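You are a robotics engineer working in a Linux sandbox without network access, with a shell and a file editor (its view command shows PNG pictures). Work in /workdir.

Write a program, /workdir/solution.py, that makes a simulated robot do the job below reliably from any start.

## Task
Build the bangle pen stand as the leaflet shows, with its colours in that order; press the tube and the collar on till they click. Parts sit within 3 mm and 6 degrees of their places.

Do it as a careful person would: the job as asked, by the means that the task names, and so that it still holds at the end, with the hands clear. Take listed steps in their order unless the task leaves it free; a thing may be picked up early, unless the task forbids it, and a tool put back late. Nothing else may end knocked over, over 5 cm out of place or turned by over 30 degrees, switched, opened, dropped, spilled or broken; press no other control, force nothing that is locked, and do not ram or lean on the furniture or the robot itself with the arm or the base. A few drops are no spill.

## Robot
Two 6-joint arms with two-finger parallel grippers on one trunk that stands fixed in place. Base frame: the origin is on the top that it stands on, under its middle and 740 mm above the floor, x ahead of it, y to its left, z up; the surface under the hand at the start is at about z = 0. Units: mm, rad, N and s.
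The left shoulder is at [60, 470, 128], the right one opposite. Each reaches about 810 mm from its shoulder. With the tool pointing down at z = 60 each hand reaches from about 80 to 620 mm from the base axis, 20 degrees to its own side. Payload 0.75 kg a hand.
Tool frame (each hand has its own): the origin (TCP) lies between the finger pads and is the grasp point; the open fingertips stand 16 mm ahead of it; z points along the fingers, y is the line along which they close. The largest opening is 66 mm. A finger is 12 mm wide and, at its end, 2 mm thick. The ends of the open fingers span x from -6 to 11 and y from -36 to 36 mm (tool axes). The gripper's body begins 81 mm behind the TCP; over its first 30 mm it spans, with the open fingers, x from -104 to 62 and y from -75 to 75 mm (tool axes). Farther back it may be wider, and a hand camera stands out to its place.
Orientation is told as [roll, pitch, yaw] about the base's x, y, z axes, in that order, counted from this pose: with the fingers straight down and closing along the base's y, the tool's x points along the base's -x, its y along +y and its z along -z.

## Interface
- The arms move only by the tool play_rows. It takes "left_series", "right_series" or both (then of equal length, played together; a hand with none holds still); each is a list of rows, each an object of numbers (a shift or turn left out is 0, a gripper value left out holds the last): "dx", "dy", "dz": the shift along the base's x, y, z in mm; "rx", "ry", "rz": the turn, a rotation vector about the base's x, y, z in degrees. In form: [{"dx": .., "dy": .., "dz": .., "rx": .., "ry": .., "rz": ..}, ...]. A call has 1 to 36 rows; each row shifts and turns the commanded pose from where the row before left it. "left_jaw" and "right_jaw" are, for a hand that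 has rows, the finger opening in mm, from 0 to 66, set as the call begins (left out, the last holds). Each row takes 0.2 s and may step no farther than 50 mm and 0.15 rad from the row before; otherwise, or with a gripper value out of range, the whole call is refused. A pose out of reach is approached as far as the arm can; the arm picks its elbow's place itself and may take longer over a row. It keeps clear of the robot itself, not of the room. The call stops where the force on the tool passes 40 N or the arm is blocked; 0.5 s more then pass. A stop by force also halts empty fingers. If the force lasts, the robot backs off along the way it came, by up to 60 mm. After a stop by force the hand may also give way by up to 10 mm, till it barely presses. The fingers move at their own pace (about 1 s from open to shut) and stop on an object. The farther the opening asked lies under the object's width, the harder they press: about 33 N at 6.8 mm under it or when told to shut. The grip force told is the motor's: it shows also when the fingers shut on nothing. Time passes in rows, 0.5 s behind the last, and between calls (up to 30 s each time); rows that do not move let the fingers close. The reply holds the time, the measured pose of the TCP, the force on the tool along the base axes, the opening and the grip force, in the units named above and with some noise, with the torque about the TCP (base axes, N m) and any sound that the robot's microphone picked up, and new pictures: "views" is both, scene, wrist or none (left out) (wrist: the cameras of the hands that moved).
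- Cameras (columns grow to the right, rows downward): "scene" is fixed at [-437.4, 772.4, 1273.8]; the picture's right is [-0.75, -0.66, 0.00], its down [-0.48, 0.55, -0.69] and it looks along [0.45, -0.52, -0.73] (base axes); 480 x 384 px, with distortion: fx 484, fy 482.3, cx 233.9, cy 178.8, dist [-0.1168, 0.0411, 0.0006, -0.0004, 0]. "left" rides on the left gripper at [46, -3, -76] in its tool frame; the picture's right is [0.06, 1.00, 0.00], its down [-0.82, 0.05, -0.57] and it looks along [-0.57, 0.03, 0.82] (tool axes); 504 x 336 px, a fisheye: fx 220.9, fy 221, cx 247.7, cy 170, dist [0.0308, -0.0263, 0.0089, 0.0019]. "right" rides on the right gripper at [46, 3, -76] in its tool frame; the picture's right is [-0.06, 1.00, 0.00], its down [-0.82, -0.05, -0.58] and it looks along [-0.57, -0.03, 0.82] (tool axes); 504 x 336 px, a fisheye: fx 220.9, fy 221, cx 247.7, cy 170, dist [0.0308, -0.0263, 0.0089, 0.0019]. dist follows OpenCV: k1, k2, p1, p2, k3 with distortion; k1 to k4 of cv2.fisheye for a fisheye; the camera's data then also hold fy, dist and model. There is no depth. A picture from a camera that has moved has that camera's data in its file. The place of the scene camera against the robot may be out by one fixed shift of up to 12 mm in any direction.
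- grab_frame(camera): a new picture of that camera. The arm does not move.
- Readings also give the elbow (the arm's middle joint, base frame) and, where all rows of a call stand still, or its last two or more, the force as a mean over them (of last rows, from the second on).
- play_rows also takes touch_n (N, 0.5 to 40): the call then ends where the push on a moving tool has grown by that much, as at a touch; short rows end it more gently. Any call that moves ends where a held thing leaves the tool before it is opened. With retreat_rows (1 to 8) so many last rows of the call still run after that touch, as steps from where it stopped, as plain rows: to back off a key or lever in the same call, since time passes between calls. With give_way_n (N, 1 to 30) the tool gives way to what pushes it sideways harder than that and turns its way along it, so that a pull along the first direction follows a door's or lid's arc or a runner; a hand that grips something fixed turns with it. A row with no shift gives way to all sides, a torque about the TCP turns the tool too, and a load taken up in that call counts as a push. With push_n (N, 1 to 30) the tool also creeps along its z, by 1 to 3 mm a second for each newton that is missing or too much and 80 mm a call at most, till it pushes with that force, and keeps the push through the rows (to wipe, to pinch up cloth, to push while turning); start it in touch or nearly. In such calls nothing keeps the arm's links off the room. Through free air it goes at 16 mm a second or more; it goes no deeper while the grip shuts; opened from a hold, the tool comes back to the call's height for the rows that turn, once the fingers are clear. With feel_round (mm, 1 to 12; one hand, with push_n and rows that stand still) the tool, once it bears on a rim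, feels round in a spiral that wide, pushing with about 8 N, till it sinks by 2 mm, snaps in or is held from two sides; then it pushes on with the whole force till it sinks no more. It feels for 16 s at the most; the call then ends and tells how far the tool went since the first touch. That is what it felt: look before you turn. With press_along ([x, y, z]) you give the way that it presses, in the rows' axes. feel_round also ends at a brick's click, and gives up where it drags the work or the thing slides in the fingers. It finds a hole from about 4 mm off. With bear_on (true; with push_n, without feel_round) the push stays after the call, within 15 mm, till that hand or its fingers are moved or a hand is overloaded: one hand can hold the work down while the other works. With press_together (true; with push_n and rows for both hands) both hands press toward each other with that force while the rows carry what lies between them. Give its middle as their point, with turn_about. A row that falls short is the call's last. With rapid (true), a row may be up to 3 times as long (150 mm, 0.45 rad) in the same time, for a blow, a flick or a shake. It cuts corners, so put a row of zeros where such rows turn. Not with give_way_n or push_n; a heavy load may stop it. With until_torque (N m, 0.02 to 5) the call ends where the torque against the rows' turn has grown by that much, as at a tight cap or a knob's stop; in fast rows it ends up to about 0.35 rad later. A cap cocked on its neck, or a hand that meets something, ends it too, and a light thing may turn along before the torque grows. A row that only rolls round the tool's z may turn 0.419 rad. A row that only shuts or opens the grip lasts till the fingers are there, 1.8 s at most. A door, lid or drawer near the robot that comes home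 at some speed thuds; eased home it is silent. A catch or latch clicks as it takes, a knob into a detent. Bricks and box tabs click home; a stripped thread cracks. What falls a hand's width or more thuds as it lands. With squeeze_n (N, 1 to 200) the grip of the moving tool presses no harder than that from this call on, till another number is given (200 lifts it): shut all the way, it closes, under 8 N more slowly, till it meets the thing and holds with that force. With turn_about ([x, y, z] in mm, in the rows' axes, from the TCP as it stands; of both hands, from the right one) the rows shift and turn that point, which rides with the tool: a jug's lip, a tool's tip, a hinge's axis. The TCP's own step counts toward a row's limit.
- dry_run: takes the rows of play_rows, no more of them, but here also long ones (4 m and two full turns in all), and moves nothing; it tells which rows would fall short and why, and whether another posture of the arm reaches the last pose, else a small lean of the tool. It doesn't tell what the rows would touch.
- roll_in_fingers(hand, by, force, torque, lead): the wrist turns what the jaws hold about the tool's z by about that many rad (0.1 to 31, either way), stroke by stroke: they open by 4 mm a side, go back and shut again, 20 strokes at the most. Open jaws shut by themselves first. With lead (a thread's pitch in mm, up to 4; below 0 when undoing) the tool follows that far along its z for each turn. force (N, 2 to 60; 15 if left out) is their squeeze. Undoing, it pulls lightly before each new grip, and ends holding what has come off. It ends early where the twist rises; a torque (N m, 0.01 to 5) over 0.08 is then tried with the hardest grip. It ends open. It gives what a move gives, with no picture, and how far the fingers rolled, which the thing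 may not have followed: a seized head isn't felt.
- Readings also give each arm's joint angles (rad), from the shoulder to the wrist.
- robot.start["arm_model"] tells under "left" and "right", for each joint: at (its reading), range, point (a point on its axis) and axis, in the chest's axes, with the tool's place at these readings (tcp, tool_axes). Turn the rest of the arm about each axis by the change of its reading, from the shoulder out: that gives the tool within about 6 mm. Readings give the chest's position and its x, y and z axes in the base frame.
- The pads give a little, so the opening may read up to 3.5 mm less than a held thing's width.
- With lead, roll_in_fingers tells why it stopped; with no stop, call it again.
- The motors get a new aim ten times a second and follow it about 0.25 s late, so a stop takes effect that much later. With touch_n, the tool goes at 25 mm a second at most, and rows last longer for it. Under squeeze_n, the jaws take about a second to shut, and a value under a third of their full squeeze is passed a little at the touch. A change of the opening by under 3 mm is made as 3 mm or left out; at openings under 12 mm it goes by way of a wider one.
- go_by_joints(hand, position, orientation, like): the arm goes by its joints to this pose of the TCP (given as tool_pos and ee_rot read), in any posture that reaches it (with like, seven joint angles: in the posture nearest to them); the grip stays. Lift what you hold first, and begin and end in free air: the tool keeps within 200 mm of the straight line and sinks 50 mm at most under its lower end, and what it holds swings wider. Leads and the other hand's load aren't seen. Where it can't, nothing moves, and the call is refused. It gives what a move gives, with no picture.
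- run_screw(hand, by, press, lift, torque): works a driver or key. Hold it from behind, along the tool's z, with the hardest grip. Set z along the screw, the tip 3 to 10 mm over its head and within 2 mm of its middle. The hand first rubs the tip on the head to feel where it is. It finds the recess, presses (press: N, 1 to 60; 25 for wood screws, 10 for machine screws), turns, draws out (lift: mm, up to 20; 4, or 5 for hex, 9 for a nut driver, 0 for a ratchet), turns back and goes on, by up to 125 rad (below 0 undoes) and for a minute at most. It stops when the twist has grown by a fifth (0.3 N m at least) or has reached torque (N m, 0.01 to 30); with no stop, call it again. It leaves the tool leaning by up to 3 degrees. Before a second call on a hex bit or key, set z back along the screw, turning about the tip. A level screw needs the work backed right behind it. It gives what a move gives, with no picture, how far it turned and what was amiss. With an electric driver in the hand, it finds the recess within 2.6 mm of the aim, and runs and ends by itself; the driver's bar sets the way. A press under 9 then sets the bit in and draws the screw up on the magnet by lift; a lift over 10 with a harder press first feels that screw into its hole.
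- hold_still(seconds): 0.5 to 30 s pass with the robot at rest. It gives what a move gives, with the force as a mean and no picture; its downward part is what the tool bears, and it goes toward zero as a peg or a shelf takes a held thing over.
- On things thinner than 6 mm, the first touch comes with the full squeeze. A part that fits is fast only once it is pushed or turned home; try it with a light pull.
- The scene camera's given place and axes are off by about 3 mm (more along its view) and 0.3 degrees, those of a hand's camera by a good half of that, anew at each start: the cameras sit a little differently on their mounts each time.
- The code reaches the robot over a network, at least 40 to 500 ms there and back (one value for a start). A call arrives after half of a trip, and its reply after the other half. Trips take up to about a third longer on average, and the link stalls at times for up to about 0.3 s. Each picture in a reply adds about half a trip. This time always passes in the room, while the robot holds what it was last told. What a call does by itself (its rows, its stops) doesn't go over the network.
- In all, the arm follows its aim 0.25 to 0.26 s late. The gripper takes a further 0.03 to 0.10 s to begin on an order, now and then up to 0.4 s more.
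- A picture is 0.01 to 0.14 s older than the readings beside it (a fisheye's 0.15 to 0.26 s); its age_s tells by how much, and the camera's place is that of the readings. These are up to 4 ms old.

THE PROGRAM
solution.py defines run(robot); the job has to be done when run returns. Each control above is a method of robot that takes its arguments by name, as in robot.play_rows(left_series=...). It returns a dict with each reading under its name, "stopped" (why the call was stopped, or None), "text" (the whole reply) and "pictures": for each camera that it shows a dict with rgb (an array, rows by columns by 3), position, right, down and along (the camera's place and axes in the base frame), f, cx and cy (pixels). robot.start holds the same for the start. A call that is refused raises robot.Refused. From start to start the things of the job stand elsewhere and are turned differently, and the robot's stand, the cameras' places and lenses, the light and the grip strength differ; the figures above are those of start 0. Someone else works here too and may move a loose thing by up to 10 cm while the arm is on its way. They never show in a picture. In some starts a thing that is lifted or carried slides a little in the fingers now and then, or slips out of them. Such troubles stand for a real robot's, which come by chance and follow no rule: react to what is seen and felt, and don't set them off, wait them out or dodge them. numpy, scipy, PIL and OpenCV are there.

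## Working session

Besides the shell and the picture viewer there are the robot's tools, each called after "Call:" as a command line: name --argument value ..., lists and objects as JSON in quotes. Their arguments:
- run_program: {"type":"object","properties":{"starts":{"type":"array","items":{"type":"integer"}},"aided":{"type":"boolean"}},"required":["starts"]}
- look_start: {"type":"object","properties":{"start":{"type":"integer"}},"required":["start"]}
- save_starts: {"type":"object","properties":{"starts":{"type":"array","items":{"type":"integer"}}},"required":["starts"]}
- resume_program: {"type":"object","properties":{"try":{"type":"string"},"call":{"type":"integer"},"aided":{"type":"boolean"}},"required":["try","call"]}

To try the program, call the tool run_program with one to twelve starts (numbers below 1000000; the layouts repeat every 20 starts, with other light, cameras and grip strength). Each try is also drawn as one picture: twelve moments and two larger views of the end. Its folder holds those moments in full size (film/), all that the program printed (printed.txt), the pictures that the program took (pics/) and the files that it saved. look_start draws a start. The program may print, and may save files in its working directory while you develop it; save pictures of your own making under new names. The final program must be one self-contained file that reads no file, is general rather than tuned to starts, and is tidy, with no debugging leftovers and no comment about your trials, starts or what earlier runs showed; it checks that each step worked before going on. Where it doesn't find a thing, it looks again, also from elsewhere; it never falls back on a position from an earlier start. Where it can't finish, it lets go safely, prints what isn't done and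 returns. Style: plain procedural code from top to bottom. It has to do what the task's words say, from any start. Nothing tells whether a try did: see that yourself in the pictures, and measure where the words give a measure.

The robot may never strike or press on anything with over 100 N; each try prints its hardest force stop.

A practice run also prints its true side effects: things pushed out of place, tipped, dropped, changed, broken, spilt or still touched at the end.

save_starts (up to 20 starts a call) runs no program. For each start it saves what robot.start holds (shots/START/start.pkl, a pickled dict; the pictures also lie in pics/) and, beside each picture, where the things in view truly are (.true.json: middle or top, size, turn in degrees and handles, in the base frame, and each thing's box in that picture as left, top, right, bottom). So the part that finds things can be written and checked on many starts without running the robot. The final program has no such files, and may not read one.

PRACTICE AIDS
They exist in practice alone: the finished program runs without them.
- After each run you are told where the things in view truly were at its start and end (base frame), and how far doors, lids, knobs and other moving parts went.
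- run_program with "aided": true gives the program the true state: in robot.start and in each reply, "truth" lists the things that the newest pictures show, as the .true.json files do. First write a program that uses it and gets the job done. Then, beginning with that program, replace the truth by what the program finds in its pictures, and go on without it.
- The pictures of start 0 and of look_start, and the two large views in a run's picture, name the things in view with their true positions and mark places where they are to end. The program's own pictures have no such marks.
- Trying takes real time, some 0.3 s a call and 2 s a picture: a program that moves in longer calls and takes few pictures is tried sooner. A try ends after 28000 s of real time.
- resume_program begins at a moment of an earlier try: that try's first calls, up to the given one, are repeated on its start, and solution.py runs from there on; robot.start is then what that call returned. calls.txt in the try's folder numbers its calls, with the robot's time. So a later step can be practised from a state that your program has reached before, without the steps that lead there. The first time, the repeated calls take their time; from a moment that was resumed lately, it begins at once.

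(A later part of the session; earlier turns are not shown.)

```bash
cd /workdir; cat src/p0*.py src/p1*.py src/p2*.py
```

```text
"""Builds the bangle pen stand: tube onto the foot, five bangles, divider, pearl collar.

The hand cameras find the parts. The same pictures calibrate the arms, whose readings are some degrees off.
All lengths are in mm and all angles in rad. A pose is (position, matrix of axes) in the base frame.
"""
import itertools
from types import SimpleNamespace

import cv2
import numpy as np
from scipy.spatial.transform import Rotation

BANGLES = ['red', 'yellow', 'green', 'blue', 'pink']  # the leaflet's order, from the bottom up
SPARE = 'purple'
SIDES = {'left': 1, 'right': -1}
X, Y, Z = np.eye(3)
DOWN = np.diag([-1., 1, -1])
ORIGIN = np.zeros(3), np.eye(3)
BOARD_TOP = 12
HOVER = 50
ATTEMPTS = 6

# Heights of a part's middle: in its place, where it meets its narrow fit on the way down, and clear above the stand.
SEAT = {'tube': 70., **{name: 35.5 + 15 * k for k, name in enumerate(BANGLES)}, 'divider': 84., 'collar': 110.5}
ENTRY = {'tube': 80., **dict.fromkeys(BANGLES, 119.5), 'divider': 158., 'collar': 117.5}
ABOVE = {'tube': 102., **dict.fromkeys(BANGLES, 141.), 'divider': 177., 'collar': 152.}
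# How far above a part's middle the fingertips hold it, and with what force (N). The card tube bears little.
GRIP_DEPTH = {'tube': 22, **dict.fromkeys(BANGLES, -2), 'divider': 33, 'collar': -1}
SQUEEZE = {'tube': 8, **dict.fromkeys(BANGLES, 15), 'divider': 15, 'collar': 15}
# The parts that click: how far above their middle the fingertips are when they press, and at what opening.
PRESS_GRIP = {'tube': (28, 22), 'collar': (5.5, 46)}


class Trouble(Exception):
    """A step has not worked."""


# ---------------------------------------------------------------- geometry

def rot(vector):
    return cv2.Rodrigues(np.array(vector, float))[0]


def rotvec(matrix):
    return Rotation.from_matrix(matrix).as_rotvec()


def norm(vector):
    return np.linalg.norm(vector, axis=-1)


def unit(vector):
    return vector / (norm(vector)[..., None] + 1e-12)


def angle(a, b):
    return np.arccos(np.clip(unit(a) @ unit(b), -1, 1))


def compose(a, b):
    return a[0] + a[1] @ b[0], a[1] @ b[1]


def inverse(a):
    return -a[1].T @ a[0], a[1].T


def is_upright(pose):
    return pose[1][2, 2] > .7


# ---------------------------------------------------------------- arm

JOINT_LOW = np.array([-3.05, -1.81, .04, -3.05, -1.83, -3.05])
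JOINT_HIGH = np.array([3.05, 1.22, 3.10, 3.05, 2.19, 3.05])
UPPER_ARM = np.array([59.5, 0, 300])
FOREARM, HAND = 300, 200


def shoulder(side):
    return np.array([60, 470 * SIDES[side], 128.])


def chain(side, q):
    """Tool pose at joint angles q, and a point on and the direction of each joint's axis."""
    s = -SIDES[side]
    base = rot(Z * s * q[0])
    fore = base @ rot(Y * (q[1] + q[2]))
    rolled = fore @ rot(Z * s * q[3])
    tool = rolled @ rot(Y * q[4]) @ rot(Z * s * q[5])
    top = shoulder(side)
    elbow = top + base @ rot(Y * q[1]) @ UPPER_ARM
    wrist = elbow + FOREARM * fore[:, 2]
    points = np.array([top, top, elbow, wrist, wrist, wrist])
    axes = np.array([s * Z, base[:, 1], base[:, 1], s * fore[:, 2], rolled[:, 1], s * tool[:, 2]])
    return (wrist + HAND * tool[:, 2], tool), points, axes


def forward(side, q):
    return chain(side, q)[0]


def joints_for(side, pose):
    """Joint angles for a tool pose, with the elbow up and the wrist bent forward; None if out of reach."""
    s = -SIDES[side]
    wrist = pose[0] - HAND * pose[1][:, 2] - shoulder(side)
    upper, span = norm(UPPER_ARM), norm(wrist)
    if not 60 < span < upper + FOREARM:
        return None
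    heading = np.arctan2(wrist[1], wrist[0])
    slope = np.arctan2(np.hypot(wrist[0], wrist[1]), wrist[2])
    lean = slope - np.arccos((upper ** 2 + span ** 2 - FOREARM ** 2) / (2 * upper * span))
    pitch = slope + np.arccos((FOREARM ** 2 + span ** 2 - upper ** 2) / (2 * FOREARM * span))
    lean -= np.arctan2(UPPER_ARM[0], UPPER_ARM[2])
    m = (rot(Z * heading) @ rot(Y * pitch)).T @ pose[1]
    return np.array([s * heading, lean, pitch - lean, s * np.arctan2(m[1, 2], m[0, 2]),
                     np.arccos(np.clip(m[2, 2], -1, 1)), s * np.arctan2(m[2, 1], -m[2, 0])])


def read_pose(reply, side):
    turn = Rotation.from_euler('xyz', reply[side + '_ee_rot']).as_matrix()
    return np.array(reply[side + '_tool_pos'], float), turn @ DOWN


def read_joints(reply, side):
    """Joint angles from the tool's pose, or from the joints' own readings where the arm is nearly stretched."""
    q = joints_for(side, read_pose(reply, side))
    return np.delete(reply[side + '_joint angles'], 2) if q is None or q[2] < .4 else q


def aim(heading, lean=0., roll=0.):
    """Tool axes with the fingers leaning from straight down toward a heading, rolled about themselves."""
    return rot(Z * heading) @ rot(-Y * lean) @ rot(Z * roll) @ DOWN


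# ---------------------------------------------------------------- pictures

# Hue, its spread and least saturation.
COLOURS = {'red': (358, 11, .42), 'yellow': (44, 9, .58), 'green': (132, 22, .3), 'blue': (228, 16, .35),
           'pink': (328, 13, .3), 'purple': (276, 18, .3), 'divider': (178, 16, .3), 'collar': (34, 14, .25),
           'foot': (20, 14, .3), 'tube': (30, 12, .25)}
# What a finger hides from its camera, and three of its edges; y counts from the finger's pad.
FINGER_OUTLINE = np.array([(12, 60, -75), (22, 30, -56), (25, 28, -43), (7, 36, -16), (6.5, 1, 18), (5.5, -1.2, 18),
                           (-6, -1.2, 18), (-31, 5, -49), (-31, 5, -56), (-16, 4, -66), (-16, 4, -85)])
FINGER_EDGES = np.array([[(14.44, 14.91, -14), (8.33, 2.19, 16)], [(5.38, 0, 16), (-4, 0, 16)],
                         [(-1.35, -.05, 16), (-21.8, 5.67, -40)]])


def project(lens, points):
    """Pixels of points given in the frame of a fisheye camera."""
    k = lens['dist']
    radius = np.hypot(points[..., 0], points[..., 1]) + 1e-9
    t = np.minimum(np.arctan2(radius, points[..., 2]), 1.5)
    s = t * t
    scale = t * (1 + s * (k[0] + s * (k[1] + s * (k[2] + s * k[3])))) / radius
    return np.stack([lens['cx'] + lens['f'] * scale * points[..., 0],
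                     lens['cy'] + lens['fy'] * scale * points[..., 1]], -1)


def pixels(pic, points):
    return project(pic['lens'], (points - pic['pose'][0]) @ pic['pose'][1])


def sample(image, uv):
    flat = uv.reshape(-1, uv.shape[-2], 2).astype(np.float32)
    values = cv2.remap(image, flat[..., 0], flat[..., 1], cv2.INTER_LINEAR, borderValue=0)
    return values.reshape(uv.shape[:-1] + image.shape[2:])


def ramp(value, low, high):
    return np.clip((value - low) / (high - low), 0, 1).astype(np.float32)


def white_of(colours, usual):
    """The tint of a picture's pale pixels. Pale wood would mislead it, so it stays near the camera's usual tint."""
    high, low = colours.max(1), colours.min(1)
    pale = colours[(high - low < .27 * high) & (high > 90) & (high < 250)]
    white = np.median(pale / pale.mean(1, keepdims=True), 0) if len(pale) > 300 else np.ones(3, np.float32)
    return white if usual is None else np.clip(white, usual - .025, usual + .025)


def read_picture(w, side, reply):
    """A hand camera's picture, with the joint angles, the camera's mount and the pixels that show the scene."""
    raw = reply['pictures'][side]
    tool = read_pose(reply, side)
    u, _, v = np.linalg.svd(np.array([raw['right'], raw['down'], raw['along']]).T)
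    pic = {'side': side, 'lens': {key: raw[key] for key in ('f', 'fy', 'cx', 'cy', 'dist')},
           'mount': compose(inverse(tool), (np.array(raw['position'], float), u @ v)),
           'q': read_joints(reply, side), 'opening': reply[side + '_width'], 'rgb': raw['rgb'].astype(np.float32)}
    rows, cols = raw['rgb'].shape[:2]
    free = np.zeros((rows, cols), np.float32)
    cv2.circle(free, (int(raw['cx']), int(raw['cy'])), 242, 1, -1)
    free[:2] = free[-14:] = free[:, :2] = free[:, -2:] = 0
    finger = np.linspace(FINGER_OUTLINE[:-1], FINGER_OUTLINE[1:], 8, axis=1).reshape(-1, 3)
    for sign in (1, -1):
        points = (finger + Y * pic['opening'] / 2) * [1, sign, 1]
        uv = project(pic['lens'], (points - pic['mount'][0] - w.arms[side].camera_shift) @ pic['mount'][1])
        border = cols / 2 + sign * cols
        polygon = np.vstack([uv, (uv[-1, 0], 2 * rows), (border, 2 * rows), (border, uv[0, 1])])
        cv2.fillPoly(free, [polygon.round().astype(np.int32)], 0)
    pic['white'] = white_of(pic['rgb'][free > 0], w.arms[side].white)
    smooth = cv2.GaussianBlur(pic['rgb'], (0, 0), .6)
    unclipped = smooth * (1 + .25 * ramp(smooth, 248, 255) * ramp(smooth[..., 1:2], 230, 210))
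    hue, saturation, value = cv2.split(cv2.cvtColor(unclipped / pic['white'], cv2.COLOR_RGB2HSV))
    pic['hue'], pic['saturation'] = (hue / 2).round().astype(np.uint8), saturation * ramp(value, 15, 30)
    pic['free'], pic['maps'], pic['sightings'] = free, {}, []
    pic['pose'] = camera_pose(w, pic)
    return pic


def darkness(rgb):
    return -np.log(rgb.mean(2) + 10)


def colour_map(pic, name):
    """How much each pixel has the colour of a part, from 0 to 1."""
    if name not in pic['maps']:
        hue, spread, least = COLOURS[name]
        away = ((2 * np.arange(256, dtype=np.float32) - hue + 180) % 360 - 180) / spread
        likeness = np.exp(-.5 * np.minimum(away ** 4, 30))
        pic['maps'][name] = cv2.LUT(pic['hue'], likeness) * ramp(pic['saturation'], least - .1, least + .1)
    return pic['maps'][name]


def edge_pixels(lens, points, tangents, outward):
    """Pixels of edge points (camera frame) and the edge's outward normals in the picture."""
    uv = project(lens, points)
    normals = unit(project(lens, points + .1 * tangents) - uv)[:, ::-1] * [1, -1]
    return uv, normals * np.sign(((project(lens, points + .1 * outward) - uv) * normals).sum(1))[:, None]


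def seek_edges(rgb, free, inner, uv, normals, reach, floor):
    """Seeks along each normal for a sharp edge with the map `inner` on its inner side.

    Gives the offset, a score, and whether the place is in view. An edge without that colour scores up to `floor`.
    """
    steps = np.arange(-reach - 2.5, reach + 2.6, .5)
    lines = uv[:, None] + steps[None, :, None] * normals[:, None]
    profile, clear, colour = sample(rgb, lines), sample(free, lines) > .99, sample(inner, lines)
    slope = norm(profile[:, 2:] - profile[:, :-2])
    sharpest = (slope[:, 4:-4] >= slope[:, 3:-5]) & (slope[:, 4:-4] > slope[:, 5:-3])
    agrees = np.maximum(np.maximum(colour[:, 2:-8], colour[:, 3:-7]) - colour[:, 10:], np.reshape(floor, (-1, 1)))
    score = ramp(slope[:, 4:-4], 2, 22) * sharpest * agrees * clear[:, :-10] * clear[:, 10:]
    score = score * np.exp(-.5 * (steps[5:-5] / reach) ** 2)
    i, k = np.arange(len(uv)), score.argmax(1)
    a, b, c = slope[i, k + 3], slope[i, k + 4], slope[i, k + 5]
    offset = steps[k + 5] + np.clip(.25 * (a - c) / np.minimum(a - 2 * b + c, -1e-6), -.5, .5)
    return offset, score[i, k], clear[:, len(steps) // 2 - 4] & clear[:, len(steps) // 2 + 4]


# ---------------------------------------------------------------- shapes of the parts, and their fit to pictures

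def circle(radius, height, count=48):
    a = (np.arange(count) + .5) * 2 * np.pi / count
    return np.c_[radius * np.cos(a), radius * np.sin(a), np.full(count, height)], np.c_[-np.sin(a), np.cos(a), 0 * a]


def turned_shape(profile, rims=None, barrel=None, marks=()):
    """A solid of revolution with a profile of (radius, height) points.

    `rims` are the corners that make its outline, `barrel` is a plain side (radius, from, to) and
    `marks` are circles (radius, height, way) where the part's colour ends toward that way along the axis.
    """
    profile = np.array(profile, float)
    grid = np.zeros((1800, 600), np.uint8)
    cv2.fillPoly(grid, [np.round((profile + [0, 60]) * 160).astype(np.int32)], 1, shift=4)

    def inside(points):
        radius = np.minimum(np.hypot(points[..., 0], points[..., 1]) * 10 + .5, 599).astype(int)
        return grid[np.clip(points[..., 2] * 10 + 600.5, 0, 1799).astype(int), radius] > 0

    circles = [circle(*corner) for corner in (profile if rims is None else rims)]
    sections = np.stack([circle(*corner, 24)[0] for corner in profile], 1)
    return {'points': np.vstack([c[0] for c in circles]), 'tangents': np.vstack([c[1] for c in circles]),
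            'inside': inside, 'size': norm(profile).max(), 'barrel': barrel, 'marks': marks,
            'pieces': np.hstack([sections, np.roll(sections, 1, 0)])}


def divider_shape(lowest=-50):
    """A cross of four vanes that are narrower at the top, with its edges above some height."""
    corners = np.array([(2, -46), (21.2, -46), (21.2, 24), (12, 24), (12, 46), (2, 46)])
    points, tangents = [], []
    for a, b in zip(corners, corners[1:]):
        for r, z in np.linspace(a, b, int(norm(b - a) / 6) + 4)[1:-1]:
            for quarter, face in itertools.product(range(4), (1, -1)) if z > lowest else ():
                turn = rot(Z * quarter * np.pi / 2)
                points.append(turn @ [r, face, z])
                tangents.append(turn @ unit(np.array([b[0] - a[0], 0, b[1] - a[1]])))

    def inside(p):
        x, y, z = abs(p[..., 0]), abs(p[..., 1]), p[..., 2]
        return (np.minimum(x, y) < 1) & (abs(z) < 46) & (np.maximum(x, y) < np.where(z < 24, 21.2, 12))

    vane = np.array([(r, face, z) for r, z in corners for face in (1, -1)])
    return {'points': np.array(points), 'tangents': np.array(tangents), 'inside': inside, 'size': 52,
            'barrel': None, 'marks': (), 'pieces': np.array([vane @ rot(Z * k * np.pi / 2) for k in range(4)])}


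FOOT_RIMS = [(50, -12.7), (50, -2.3), (46.3, 2.3)]
SHAPES = dict.fromkeys(BANGLES + [SPARE], turned_shape([(26, -6.6), (28.9, -6.6), (28.9, 6.6), (26, 6.6)]))
COLLAR_RIMS = [(29.4, -5), (29.4, 5.3), (19.3, 5.3), (19.3, 2.4)]
SHAPES['collar'] = turned_shape(COLLAR_RIMS + [(24.5, 2.4), (24.5, -5)], rims=COLLAR_RIMS)
SHAPES['foot'] = turned_shape([(0, -13)] + FOOT_RIMS + [(22, 2.5), (22, 11), (20, 13), (0, 13)], rims=FOOT_RIMS)
TUBE_RIMS = [(24.5, -42), (24.5, 42), (22.5, 42)]
SHAPES['tube'] = turned_shape([(22.5, -42)] + TUBE_RIMS, rims=TUBE_RIMS, barrel=(24.5, -38, 30),
                              marks=[(24.5, 34, -1), (24.5, -42, 1)])
SHAPES['divider'] = divider_shape()
DIVIDER_TOP = divider_shape(20)


def outline(shape, eye):
    """Edges seen from `eye` (in the part's frame): points, tangents, outward directions, least colour scores."""
    points, tangents = shape['points'], shape['tangents']
    floors = np.full(len(points), .15 if shape['barrel'] is None else .6)
    if shape['barrel'] is not None and np.hypot(*eye[:2]) > shape['barrel'][0] + 1:
        radius, low, high = shape['barrel']
        count = int(min(16, 2 + 36 * np.sqrt(eye[:2] @ eye[:2] - radius ** 2) / norm(eye)))
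        for sign in (1, -1):
            a = np.arctan2(eye[1], eye[0]) + sign * np.arccos(radius / np.hypot(*eye[:2]))
            line = np.linspace(low, high, count)[:, None] * Z + [radius * np.cos(a), radius * np.sin(a), 0]
            points, tangents = np.vstack([points, line]), np.vstack([tangents, np.tile(Z, (count, 1))])
            floors = np.r_[floors, np.ones(count)]
    sight = unit(points - eye)
    outward = unit(np.cross(sight, tangents))
    steps = np.arange(-shape['size'], shape['size'], .7) - (points * sight).sum(1)[:, None]
    rays = points[:, None] + steps[..., None] * sight[:, None]
    hits = [shape['inside'](rays + sign * .35 * outward[:, None]).any(1) for sign in (1, -1)]
    keep = hits[0] != hits[1]
    edges = [(points[keep], tangents[keep], np.where(hits[0][:, None], -outward, outward)[keep], floors[keep])]
    for radius, height, way in shape['marks']:
        points, tangents = circle(radius, height)
        keep = (unit(eye - points) * points * [1, 1, 0]).sum(1) > .03 * radius
        if not (keep[:, None] & (norm(points[:, None] - edges[0][0]) < .01)).any():
            edges.append((points[keep], tangents[keep], np.tile(Z * way, (keep.sum(), 1)), np.full(keep.sum(), .15)))
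    if shape['barrel'] is not None and 60 < eye[2] < 180:
        points, tangents = circle(22.5, 42)
        keep = points @ unit(eye * [1, 1, 0]) > 0
        edges.append((points[keep], tangents[keep], points[keep] * [1, 1, 0] / 22.5, np.full(keep.sum(), .6)))
    return [np.concatenate(column) for column in zip(*edges)]


def fit_part(pics, name, pose, slack, reaches=(5, 3, 2), shape=None):
    """Fits a part's outline to the edges in some pictures, starting at `pose`.

    `slack` is how far the pose may be off: three shifts and three turns, along the base's axes.
    Gives the pose, the share of the outline that is in view, and the share of that which lies on edges.
    """
    position, axes = pose
    bias, weights = 0., 1 / np.r_[slack, .3] ** 2
    for reach in reaches:
        found, total, shown = [], 1, 0
        for pic in pics:
            local = compose(inverse(pic['pose']), (position, axes))
            points, tangents, outward, floors = outline(shape or SHAPES[name], inverse(local)[0])
            total += len(points)
            if len(points) and local[0][2] > .2 * norm(local[0]):
                uv, normals = edge_pixels(pic['lens'], points @ local[1].T + local[0], tangents @ local[1].T,
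                                          outward @ local[1].T)
                colour = colour_map(pic, name)
                offset, score, seen = seek_edges(pic['rgb'], pic['free'], colour, uv, normals, reach, floors)
                shown += seen.sum()
                edges, k = uv + offset[:, None] * normals, seen & (score > .08)
                found.append((pic, points[k], edges[k], normals[k], np.minimum(2 * score[k], 1)))
        if sum(len(item[1]) for item in found) < 14:
            return SimpleNamespace(pose=pose, view=shown / total, match=0., count=0)
        trust = np.concatenate([item[4] for item in found])
        for _ in range(4):
            errors, slopes = [], []
            for pic, points, uv, normals, _ in found:
                arms = points @ axes.T
                along = (pixels(pic, arms + position + np.r_[[[0, 0, 0]], np.eye(3) / 100][:, None]) * normals).sum(2)
                errors.append(along[0] - (uv * normals).sum(1) + bias)
                slope = (along[1:] - along[0]).T * 100
                slopes.append(np.c_[slope, np.cross(arms, slope), np.ones(len(arms))])
            error, slope = np.concatenate(errors), np.vstack(slopes)
            weighted = slope.T * 4 * trust / (1 + (4 * error / reach) ** 2)
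            away = np.r_[position - pose[0], rotvec(axes @ pose[1].T), bias]
            change = -np.linalg.solve(weighted @ slope + np.diag(weights), weighted @ error + weights * away)
            position, axes, bias = position + change[:3], rot(change[3:6]) @ axes, bias + change[6]
    count = (trust * (abs(error) < .8)).sum()
    return SimpleNamespace(pose=(position, axes), view=shown / total, match=count / max(shown, 1), count=count)


def hidden(pic, parts):
    """A picture without the pixels that some parts (pairs of name and pose) cover."""
    covered = np.zeros(pic['free'].shape, np.uint8)
    for name, (position, axes) in parts:
        for uv in pixels(pic, SHAPES[name]['pieces'] @ axes.T + position):
            cv2.fillConvexPoly(covered, cv2.convexHull(uv.round().astype(np.int32)), 1)
    return dict(pic, free=pic['free'] * (1 - cv2.dilate(covered, np.ones((3, 3)))), plan=[None])


def facing(pic, pose, radius, heights, least=.3):
    """Points on the side of a round part that is turned toward the camera."""
    points = np.vstack([circle(radius, height)[0] for height in heights])
    eye = compose(inverse(pose), pic['pose'])[0]
    return points[(unit(eye - points) * points * [1, 1, 0]).sum(1) > least * radius] @ pose[1].T + pose[0]


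def seen_at(pic, image, points):
    """The values of an image at those of some points that the picture shows."""
    uv = pixels(pic, np.vstack([points, pic['pose'][0]]))[None]
    return sample(image, uv)[0, :-1][sample(pic['free'], uv)[0, :-1] > .99]


def tube_likeness(pic, pose):
    """Whether a picture shows the brown band, the pale barrel and the brown inside where a pose puts them."""
    eye = compose(inverse(pose), pic['pose'])[0]
    band = facing(pic, pose, 24.5, (37, 39), .05 if eye[2] > 0 else .25)
    places = [facing(pic, pose, 24.5, (-34, -20, -5), .05), band]
    places += [np.vstack([circle(radius, end, 12)[0] for radius in (8, 16)]) @ pose[1].T + pose[0] for end in (-42, 42)
               if unit(eye - end * Z)[2] * np.sign(end) > .25]
    colours = [seen_at(pic, pic['rgb'], points) for points in places]
    if min(len(colour) for colour in colours[:2]) < 4:
        return .5
    barrel, *browns = (np.median(colour, 0) + 1 for colour in colours if len(colour) > 3)
    warmth = min(np.log(brown[0] / brown[2] * barrel[2] / barrel[0]) for brown in browns)
    return ramp(warmth, .1, .33) * ramp(browns[0][0] / barrel[0], .35, .6)
```

```bash
cd /workdir; cat src/p3*.py
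```

```text
# ---------------------------------------------------------------- finding the parts

CELL = 2.5
GRID = np.stack(np.meshgrid(np.arange(-20, 600., CELL), np.arange(-440, 441., CELL), [0.], indexing='ij'), -1)[:, :, 0]
ROUND_PARTS = ['foot'] + BANGLES + [SPARE, 'collar']
# Height of a part's middle when it lies on the board.
REST = dict(dict.fromkeys(BANGLES + [SPARE], 19.5), foot=25., collar=17.5, tube=36.5, divider=58.)


def in_view(pic, point):
    return sample(pic['free'], pixels(pic, point + 15 * np.r_[np.eye(3), -np.eye(3)][None])).mean() > .6


def plan_view(pics, name, height):
    """A part's colour on a level plane, as a mean over the pictures, and where they show that plane."""
    colour = count = 0
    for pic in pics:
        key = (height, *pic['pose'][0])
        if pic.get('plan', [None])[0] != key:
            uv = pixels(pic, GRID + Z * height).astype(np.float32)
            near = norm(GRID - pic['pose'][0]) < 1.8 * pic['pose'][0][2] + 60
            pic['plan'] = key, uv, sample(pic['free'], uv) * near
        _, uv, free = pic['plan']
        colour, count = colour + sample(colour_map(pic, name), uv) * free, count + free
    return colour / np.maximum(count, 1), np.minimum(count, 1)


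def window(size):
    """Coordinates of the cells of a square mask that reaches `size` from its middle."""
    cells = int(size / CELL)
    return np.mgrid[-cells:cells + 1, -cells:cells + 1] * CELL


def mean_under(view, mask):
    """The mean colour under a mask at each place of a plan view, and the share of the mask that is in view."""
    mask = (mask / mask.sum()).astype(np.float32)
    colour, free = (cv2.filter2D(image, -1, mask, borderType=cv2.BORDER_CONSTANT) for image in view)
    return colour / np.maximum(free, .05), free


def contrast(view, mask, *surroundings):
    """How much more colour a plan view shows under a mask than under each of some others."""
    colour, free = mean_under(view, mask)
    beside = [mean_under(view, around) for around in surroundings]
    return np.min([(colour - mean) * share for mean, share in beside], 0) * (free > .55)


def peaks(w, score, count, least):
    """The best cells of a score over the grid, at least 2 cm apart and in front of the leaflet."""
    score, cells = score * (GRID[..., 0] < (w.parts['foot'][0][0] + 235 if 'foot' in w.parts else np.inf)), []
    while len(cells) < count and score.max() > least:
        i, k = np.unravel_index(score.argmax(), score.shape)
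        cells.append((i, k))
        score[max(i - 8, 0):i + 9, max(k - 8, 0):k + 9] = 0
        least = max(least, .5 * score.max())
    return cells


def rated_fit(pics, name, guess, slack, reaches):
    """Fits a guess to the nearest pictures that show it. The match counts only as far as the rest agrees."""
    if len(pics) > 1:
        showing = [pic for pic in pics if in_view(pic, guess[0])]
        pics = sorted(showing, key=lambda pic: norm(pic['pose'][0] - guess[0]))[:4]
    fit = fit_part(pics, name, guess, slack, reaches)
    fit.match *= fit.view > (.3 if name == 'divider' else .45)
    if name == 'tube' and fit.match:
        fit.match *= .5 + .5 * np.median([tube_likeness(pic, fit.pose) for pic in pics])
    return fit


def best_fit(pics, name, guesses, slack, least=.45, tries=0, good=.8):
    """The best fit from some guesses, or None. Till one is good, it makes so many tries from poses around them."""
    fits = [rated_fit(pics, name, guess, slack, (7, 4, 2)) for guess in guesses]
    best = max(fits, key=lambda fit: fit.match, default=None)
    random = np.random.default_rng(0)
    for k in range(tries):
        if not best or best.match > good:
            break
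        (position, axes), scale = ((guesses[k // 3 % len(guesses)], 1), (best.pose, .5), (best.pose, .15))[k % 3]
        step = random.normal(size=6) * slack * scale
        top, turn = .7 * SIZES[name][1] * axes[:, 2], rot(step[3:])
        fit = rated_fit(pics, name, (position + step[:3] + top - turn @ top, turn @ axes), slack, (14, 8, 4, 2))
        if fit.match > best.match + .03:
            best = fit
    return best if best and best.match > least else None


def round_places(w, pics, name, count, height=18):
    """Where the pictures show a ring or a disc of a part's colour at some height."""
    radii = {'foot': (0, 25, 44, 57), 'collar': (13, 20, 28, 36), 'tube': (0, 0, 22, 31)}
    hole, inner, outer, beyond = radii.get(name, (17, 24, 31, 38))
    radius = np.hypot(*window(beyond + 8))
    view = plan_view(pics, name, height)
    if (view[0] > .3).sum() < 30:
        return []
    around = (radius < hole) * 4. + (radius > beyond) * (radius < beyond + 8)
    score = contrast(view, (radius > inner) & (radius < outer), around)
    return [GRID[cell] + Z * height for cell in peaks(w, score, count, .12)]


def find_round(w, pics, name):
    """A bangle, the collar or the foot, lying flat or tilted where no other round part is."""
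    taken = [pose[0] for alike, pose in w.parts.items() if alike != name and alike in ('foot', 'yellow', 'collar')]
    places = [place for place in round_places(w, pics, name, 5)
              if name not in ('yellow', 'collar') or all(norm(place - spot) > 30 for spot in taken)]
    fit = best_fit(pics, name, [(place, np.eye(3)) for place in places[:3]], [10, 10, 10, .1, .1, .01], .3)
    return fit and refit_round(pics, name, fit.pose[0])


def refit_round(pics, name, place):
    """The best fit near a place. A part is taken to lie flat unless a tilt fits clearly better."""
    flat = best_fit(pics, name, [(place, np.eye(3))], [6, 6, 6, .005, .005, .005])
    if name == 'foot' or (flat and flat.match > .85):
        return flat
    guesses = [(place, rot(.28 * axis)) for axis in (X, -X, Y, -Y, 0 * Z)]
    tilted = best_fit(pics, name, guesses, [6, 6, 6, .2, .2, .01])
    if tilted and (not flat or (tilted.match > flat.match + .04 and angle(tilted.pose[1][:, 2], Z) > .07)):
        return tilted
    return flat


def lying(heading):
    """Axes of a part that lies with its top toward a heading."""
    return rot(Z * heading) @ rot(Y * np.pi / 2)


def find_tube(w, pics):
    """The tube, lying (a brown band at the end of a pale barrel) or standing (a brown disc high up)."""
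    view = plan_view(pics, 'tube', 58)
    x, y = window(72)
    headings, scores = np.radians(np.arange(0, 360, 12)), []
    for heading in headings:
        along, across = x * np.cos(heading) + y * np.sin(heading), abs(y * np.cos(heading) - x * np.sin(heading))
        barrel = [(along > low) & (along < high) & (across < 15) for low, high in ((-18, -7), (-68, -18))]
        scores.append(contrast(view, (abs(along) < 4) & (across < 13), *barrel))
    scores, guesses = np.array(scores), []
    for cell in peaks(w, scores.max(0), 8, .2):
        axes = lying(headings[scores[:, cell[0], cell[1]].argmax()])
        guesses.append((GRID[cell] + Z * REST['tube'] - 37.5 * axes[:, 2], axes))
    fit = best_fit(pics, 'tube', guesses, [10, 10, 2, .03, .03, .2], .2)
    fits = [fit and refit_tube(w, pics, fit.pose)]
    fits += [refit_tube(w, pics, (place - 42 * Z, np.eye(3))) for place in round_places(w, pics, 'tube', 2, 98)]
    return max((fit for fit in fits if fit and fit.match > .68), key=lambda fit: fit.match, default=None)


def refit_tube(w, pics, pose):
    """The best fit near a pose, trying a lying tube's band at either end. It rests flat unless it clearly doesn't."""
    position, axes = pose
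    if is_upright(pose):
        return best_fit(pics, 'tube', [pose], [6, 6, 8, .05, .05, .01], .65, 12)
    axes = lying(np.arctan2(axes[1, 2], axes[0, 2]))
    position = np.r_[position[:2], ground(w, position) + LYING['tube']]
    guesses = [(position + axes @ [0, aside, back], rot(Z * turn) @ axes)
               for aside in (0, -6, 6) for back, turn in ((0, 0), (-8, np.pi))]
    flat = best_fit(pics, 'tube', guesses, [6, 6, .7, .01, .01, .15], .55, 36, .75)
    if flat and flat.match > .78:
        return flat
    loose = best_fit(pics, 'tube', [pose] + guesses[:2], [6, 6, 6, .15, .15, .15], .6, 36)
    return loose if loose and (not flat or loose.match > flat.match + .08) else flat


def find_divider(w, pics):
    """The standing divider: its colour at several heights over one place."""
    disc = np.hypot(*window(6)) < 6
    score = np.mean([mean_under(plan_view(pics, 'divider', height), disc)[0] for height in (20, 55, 95)], 0)
    guesses = [(GRID[cell] + Z * REST['divider'], rot(Z * yaw))
               for cell in peaks(w, score, 2, .5) for yaw in np.radians([0, 22, 45, 67])]
    return best_fit(pics, 'divider', guesses, [10, 10, 2, .02, .02, .3])


def find_fallen(w, pics, name):
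    """A ring that stands on its edge, or the divider lying on two of its vanes."""
    score = mean_under(plan_view(pics, name, BOARD_TOP + LYING[name]), np.hypot(*window(18)) < 18)[0]
    guesses = [grounded(w, name, spun((GRID[cell], lying(heading)), np.pi / 4))
               for cell in peaks(w, score, 1, .35) for heading in np.radians(range(0, 360, 20))]
    return best_fit(pics, name, guesses, [10, 10, 2, .03, .03, .2], .6, 18)


def find_caught(w, pics, name):
    """A ring that has caught on the tube's rim."""
    places = [place for place in round_places(w, pics, name, 2, 115) if norm(place - over_foot(w, 115)[0]) < 35]
    return best_fit(pics, name, [(place, np.eye(3)) for place in places], [8, 8, 8, .25, .25, .01], .5, 30)


def seek(w, pics, name):
    """Seeks a part anywhere in some pictures. After a mishap it may also lie otherwise, if that fits clearly better."""
    if name == 'tube':
        return find_tube(w, pics)
    fit = find_divider(w, pics) if name == 'divider' else find_round(w, pics, name)
    if name in w.tumbled:
        for finder in [find_fallen] + [find_caught] * (name != 'divider'):
            odd = None if fit and fit.match > .85 else finder(w, pics, name)
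            fit = odd if odd and (not fit or odd.match > fit.match + .08) else fit
    return fit


def find(w, pics, name):
    fit = seek(w, pics, name)
    if fit:
        note_part(w, name, fit.pose)
    return fit


def note_part(w, name, pose):
    """Notes a part's pose. A round part that has been moved becomes a new landmark."""
    w.parts[name] = pose
    if name in ROUND_PARTS and (name not in w.mark_of or norm(w.marks[w.mark_of[name]].place - pose[0]) > 6):
        w.mark_of[name] = len(w.marks)
        w.marks.append(SimpleNamespace(name=name, place=pose[0]))


# ---------------------------------------------------------------- calibration

ERROR_SIZES = np.array([.017, .009, .007, .05, .035, .05, 1.5, 1.5, 1.5, 7, 4, 2, .003, .003, .003])


def calibrate_camera(w, side):
    """Finds the camera's usual tint and, from the edges of the open fingers, how far it sits off its place."""
    pics = [pic for pic in w.pics if pic['side'] == side]
    w.arms[side].white = np.median([pic['white'] for pic in pics], 0)
    pic, shift = pics[-1], np.zeros(3)
    rgb = np.percentile([p['rgb'] for p in pics], 70, 0).astype(np.float32)
    dark = darkness(rgb)
    edges = FINGER_EDGES + Y * pic['opening'] / 2
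    points = np.linspace(edges[:, 0], edges[:, 1], 20, axis=1)[:, 3:-2].reshape(-1, 3)
    tangents = np.repeat(unit(FINGER_EDGES[:, 1] - FINGER_EDGES[:, 0]), 15, 0)
    outward = np.repeat([X, -Y, -Y], 15, 0)
    points, tangents, outward = (np.vstack([v, v * [1, -1, 1]]) @ pic['mount'][1] for v in (points, tangents, outward))
    for reach in (12, 6, 3, 2):
        local = points - (pic['mount'][0] + shift) @ pic['mount'][1]
        uv, normals = edge_pixels(pic['lens'], local, tangents, outward)
        offset, score, _ = seek_edges(rgb, np.ones_like(dark), dark, uv, normals, reach, 0)
        moved = project(pic['lens'], local - pic['mount'][1][:, None] / 100)
        slope = ((moved - uv) * normals).sum(2).T * 100
        change = np.zeros(3)
        for _ in range(5):
            weighted = slope.T * 4 * score / (1 + (4 * (slope @ change - offset) / reach) ** 2)
            change = np.linalg.solve(weighted @ slope + np.eye(3) / 4, weighted @ offset - shift / 4)
        shift = shift + change
    w.arms[side].camera_shift = shift


def on_board(w, position, margin):
    return (abs(position[:2] - w.parts['foot'][0][:2] - [40, 0]) < np.array([140, 280]) - margin).all()


def calibrate(w, rounds):
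    """Adjusts both arms' errors and the landmarks' places until all sightings agree.

    A landmark is a round part at one place. `rounds` are the scales at which sightings count as wrong.
    """
    sides = list(w.arms)
    for scale in rounds:
        size = 30 + 3 * len(w.marks)
        weights = np.r_[np.tile(1 / ERROR_SIZES ** 2, 2), np.full(size - 30, 1e-6)]
        pull = np.r_[-weights[:30] * np.concatenate([w.arms[side].errors for side in sides]), np.zeros(size - 30)]
        for k, mark in enumerate(w.marks):
            off = REST[mark.name] - mark.place[2]
            if mark.name == 'foot' or on_board(w, mark.place, 5):
                weights[32 + 3 * k] = 16 / (1 + (off / (.6 * scale)) ** 2) ** (1 if mark.name == 'foot' else 2)
                pull[32 + 3 * k] = weights[32 + 3 * k] * off
        normal = np.diag(weights)
        for pic in w.pics:
            eye, axes = pic['pose'] = camera_pose(w, pic)
            arm = w.arms[pic['side']]
            tool, points, directions = chain(pic['side'], pic['q'] + arm.errors[:6])
            for k, seen in pic['sightings']:
                place = w.marks[k].place
                local, ray, distance = (place - eye) @ axes, unit(seen), norm(seen)
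                slope = axes.T @ np.c_[-np.cross(directions, place - points).T, -tool[1], -np.eye(3)]
                slope = np.c_[slope, np.cross(local, np.eye(3)).T, axes.T]
                along = np.outer(ray, ray)
                whiten = along / (.5 + distance ** 2 / 15000) + (np.eye(3) - along) / (.3 + .001 * distance)
                off, slope = whiten @ (seen - local), whiten @ slope
                trust = 1 / (1 + off @ off / (3 * scale) ** 2) ** 2
                columns = np.r_[15 * sides.index(pic['side']) + np.arange(15), 30 + 3 * k + np.arange(3)]
                normal[np.ix_(columns, columns)] += trust * slope.T @ slope
                pull[columns] += trust * slope.T @ off
        change = np.linalg.solve(normal, pull)
        for i, side in enumerate(sides):
            w.arms[side].errors += change[15 * i:15 * i + 15]
        for k, mark in enumerate(w.marks):
            mark.place = mark.place + change[30 + 3 * k:33 + 3 * k]
    for pic in w.pics:
        pic['pose'] = camera_pose(w, pic)
    for name, k in w.mark_of.items():
        w.parts[name] = w.marks[k].place, w.parts[name][1]


def add_sightings(w, pic):
    """Measures the landmarks that a picture shows at their places, and gives their names."""
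    pic['sightings'] = []
    for name, k in w.mark_of.items():
        pose = w.parts[name]
        distance = norm(pose[0] - pic['pose'][0])
        if distance < 450 and in_view(pic, pose[0]):
            fit = fit_part([pic], name, pose, [4, 4, 4, .005, .005, .005], (6, 3, 2))
            if fit.view > .55 and fit.match > .55 and norm(fit.pose[0] - pose[0]) < 4 + distance / 40:
                pic['sightings'].append((k, compose(inverse(pic['pose']), fit.pose)[0]))
    return [w.marks[k].name for k, _ in pic['sightings']]


def first_calibration(w):
    """Calibrates from pictures whose places are still centimetres off, and tells whether they show the foot."""
    w.marks, w.mark_of, w.parts = [], {}, {}
    for name in ('foot', 'red', 'green', 'blue', 'pink', SPARE):
        fits = [(pic, best_fit([pic], name, [(place, np.eye(3)) for place in round_places(w, [pic], name, 2)],
                               [25, 25, 25, .1, .1, .01], .55)) for pic in w.pics]
        fits = [(pic, fit.pose) for pic, fit in fits if fit and abs(fit.pose[0][2]) < 70]
        if fits:
            places = np.array([pose[0] for _, pose in fits])
            near = norm(places[:, None] - places) < 50
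            note_part(w, name, (np.median(places[near[near.sum(1).argmax()]], 0), np.eye(3)))
            for pic, pose in fits:
                pic['sightings'].append((w.mark_of[name], compose(inverse(pic['pose']), pose)[0]))
    if 'foot' not in w.parts:
        return False
    calibrate(w, [30, 30, 15, 8, 4, 2])
    w.marks, w.mark_of, w.parts = [], {}, {}
    for name in ROUND_PARTS:
        find(w, w.pics, name)
    if 'foot' not in w.parts:
        return False
    for _ in range(2):
        for pic in w.pics:
            add_sightings(w, pic)
        calibrate(w, [3, 1.5, 1, 1])
    return True
```

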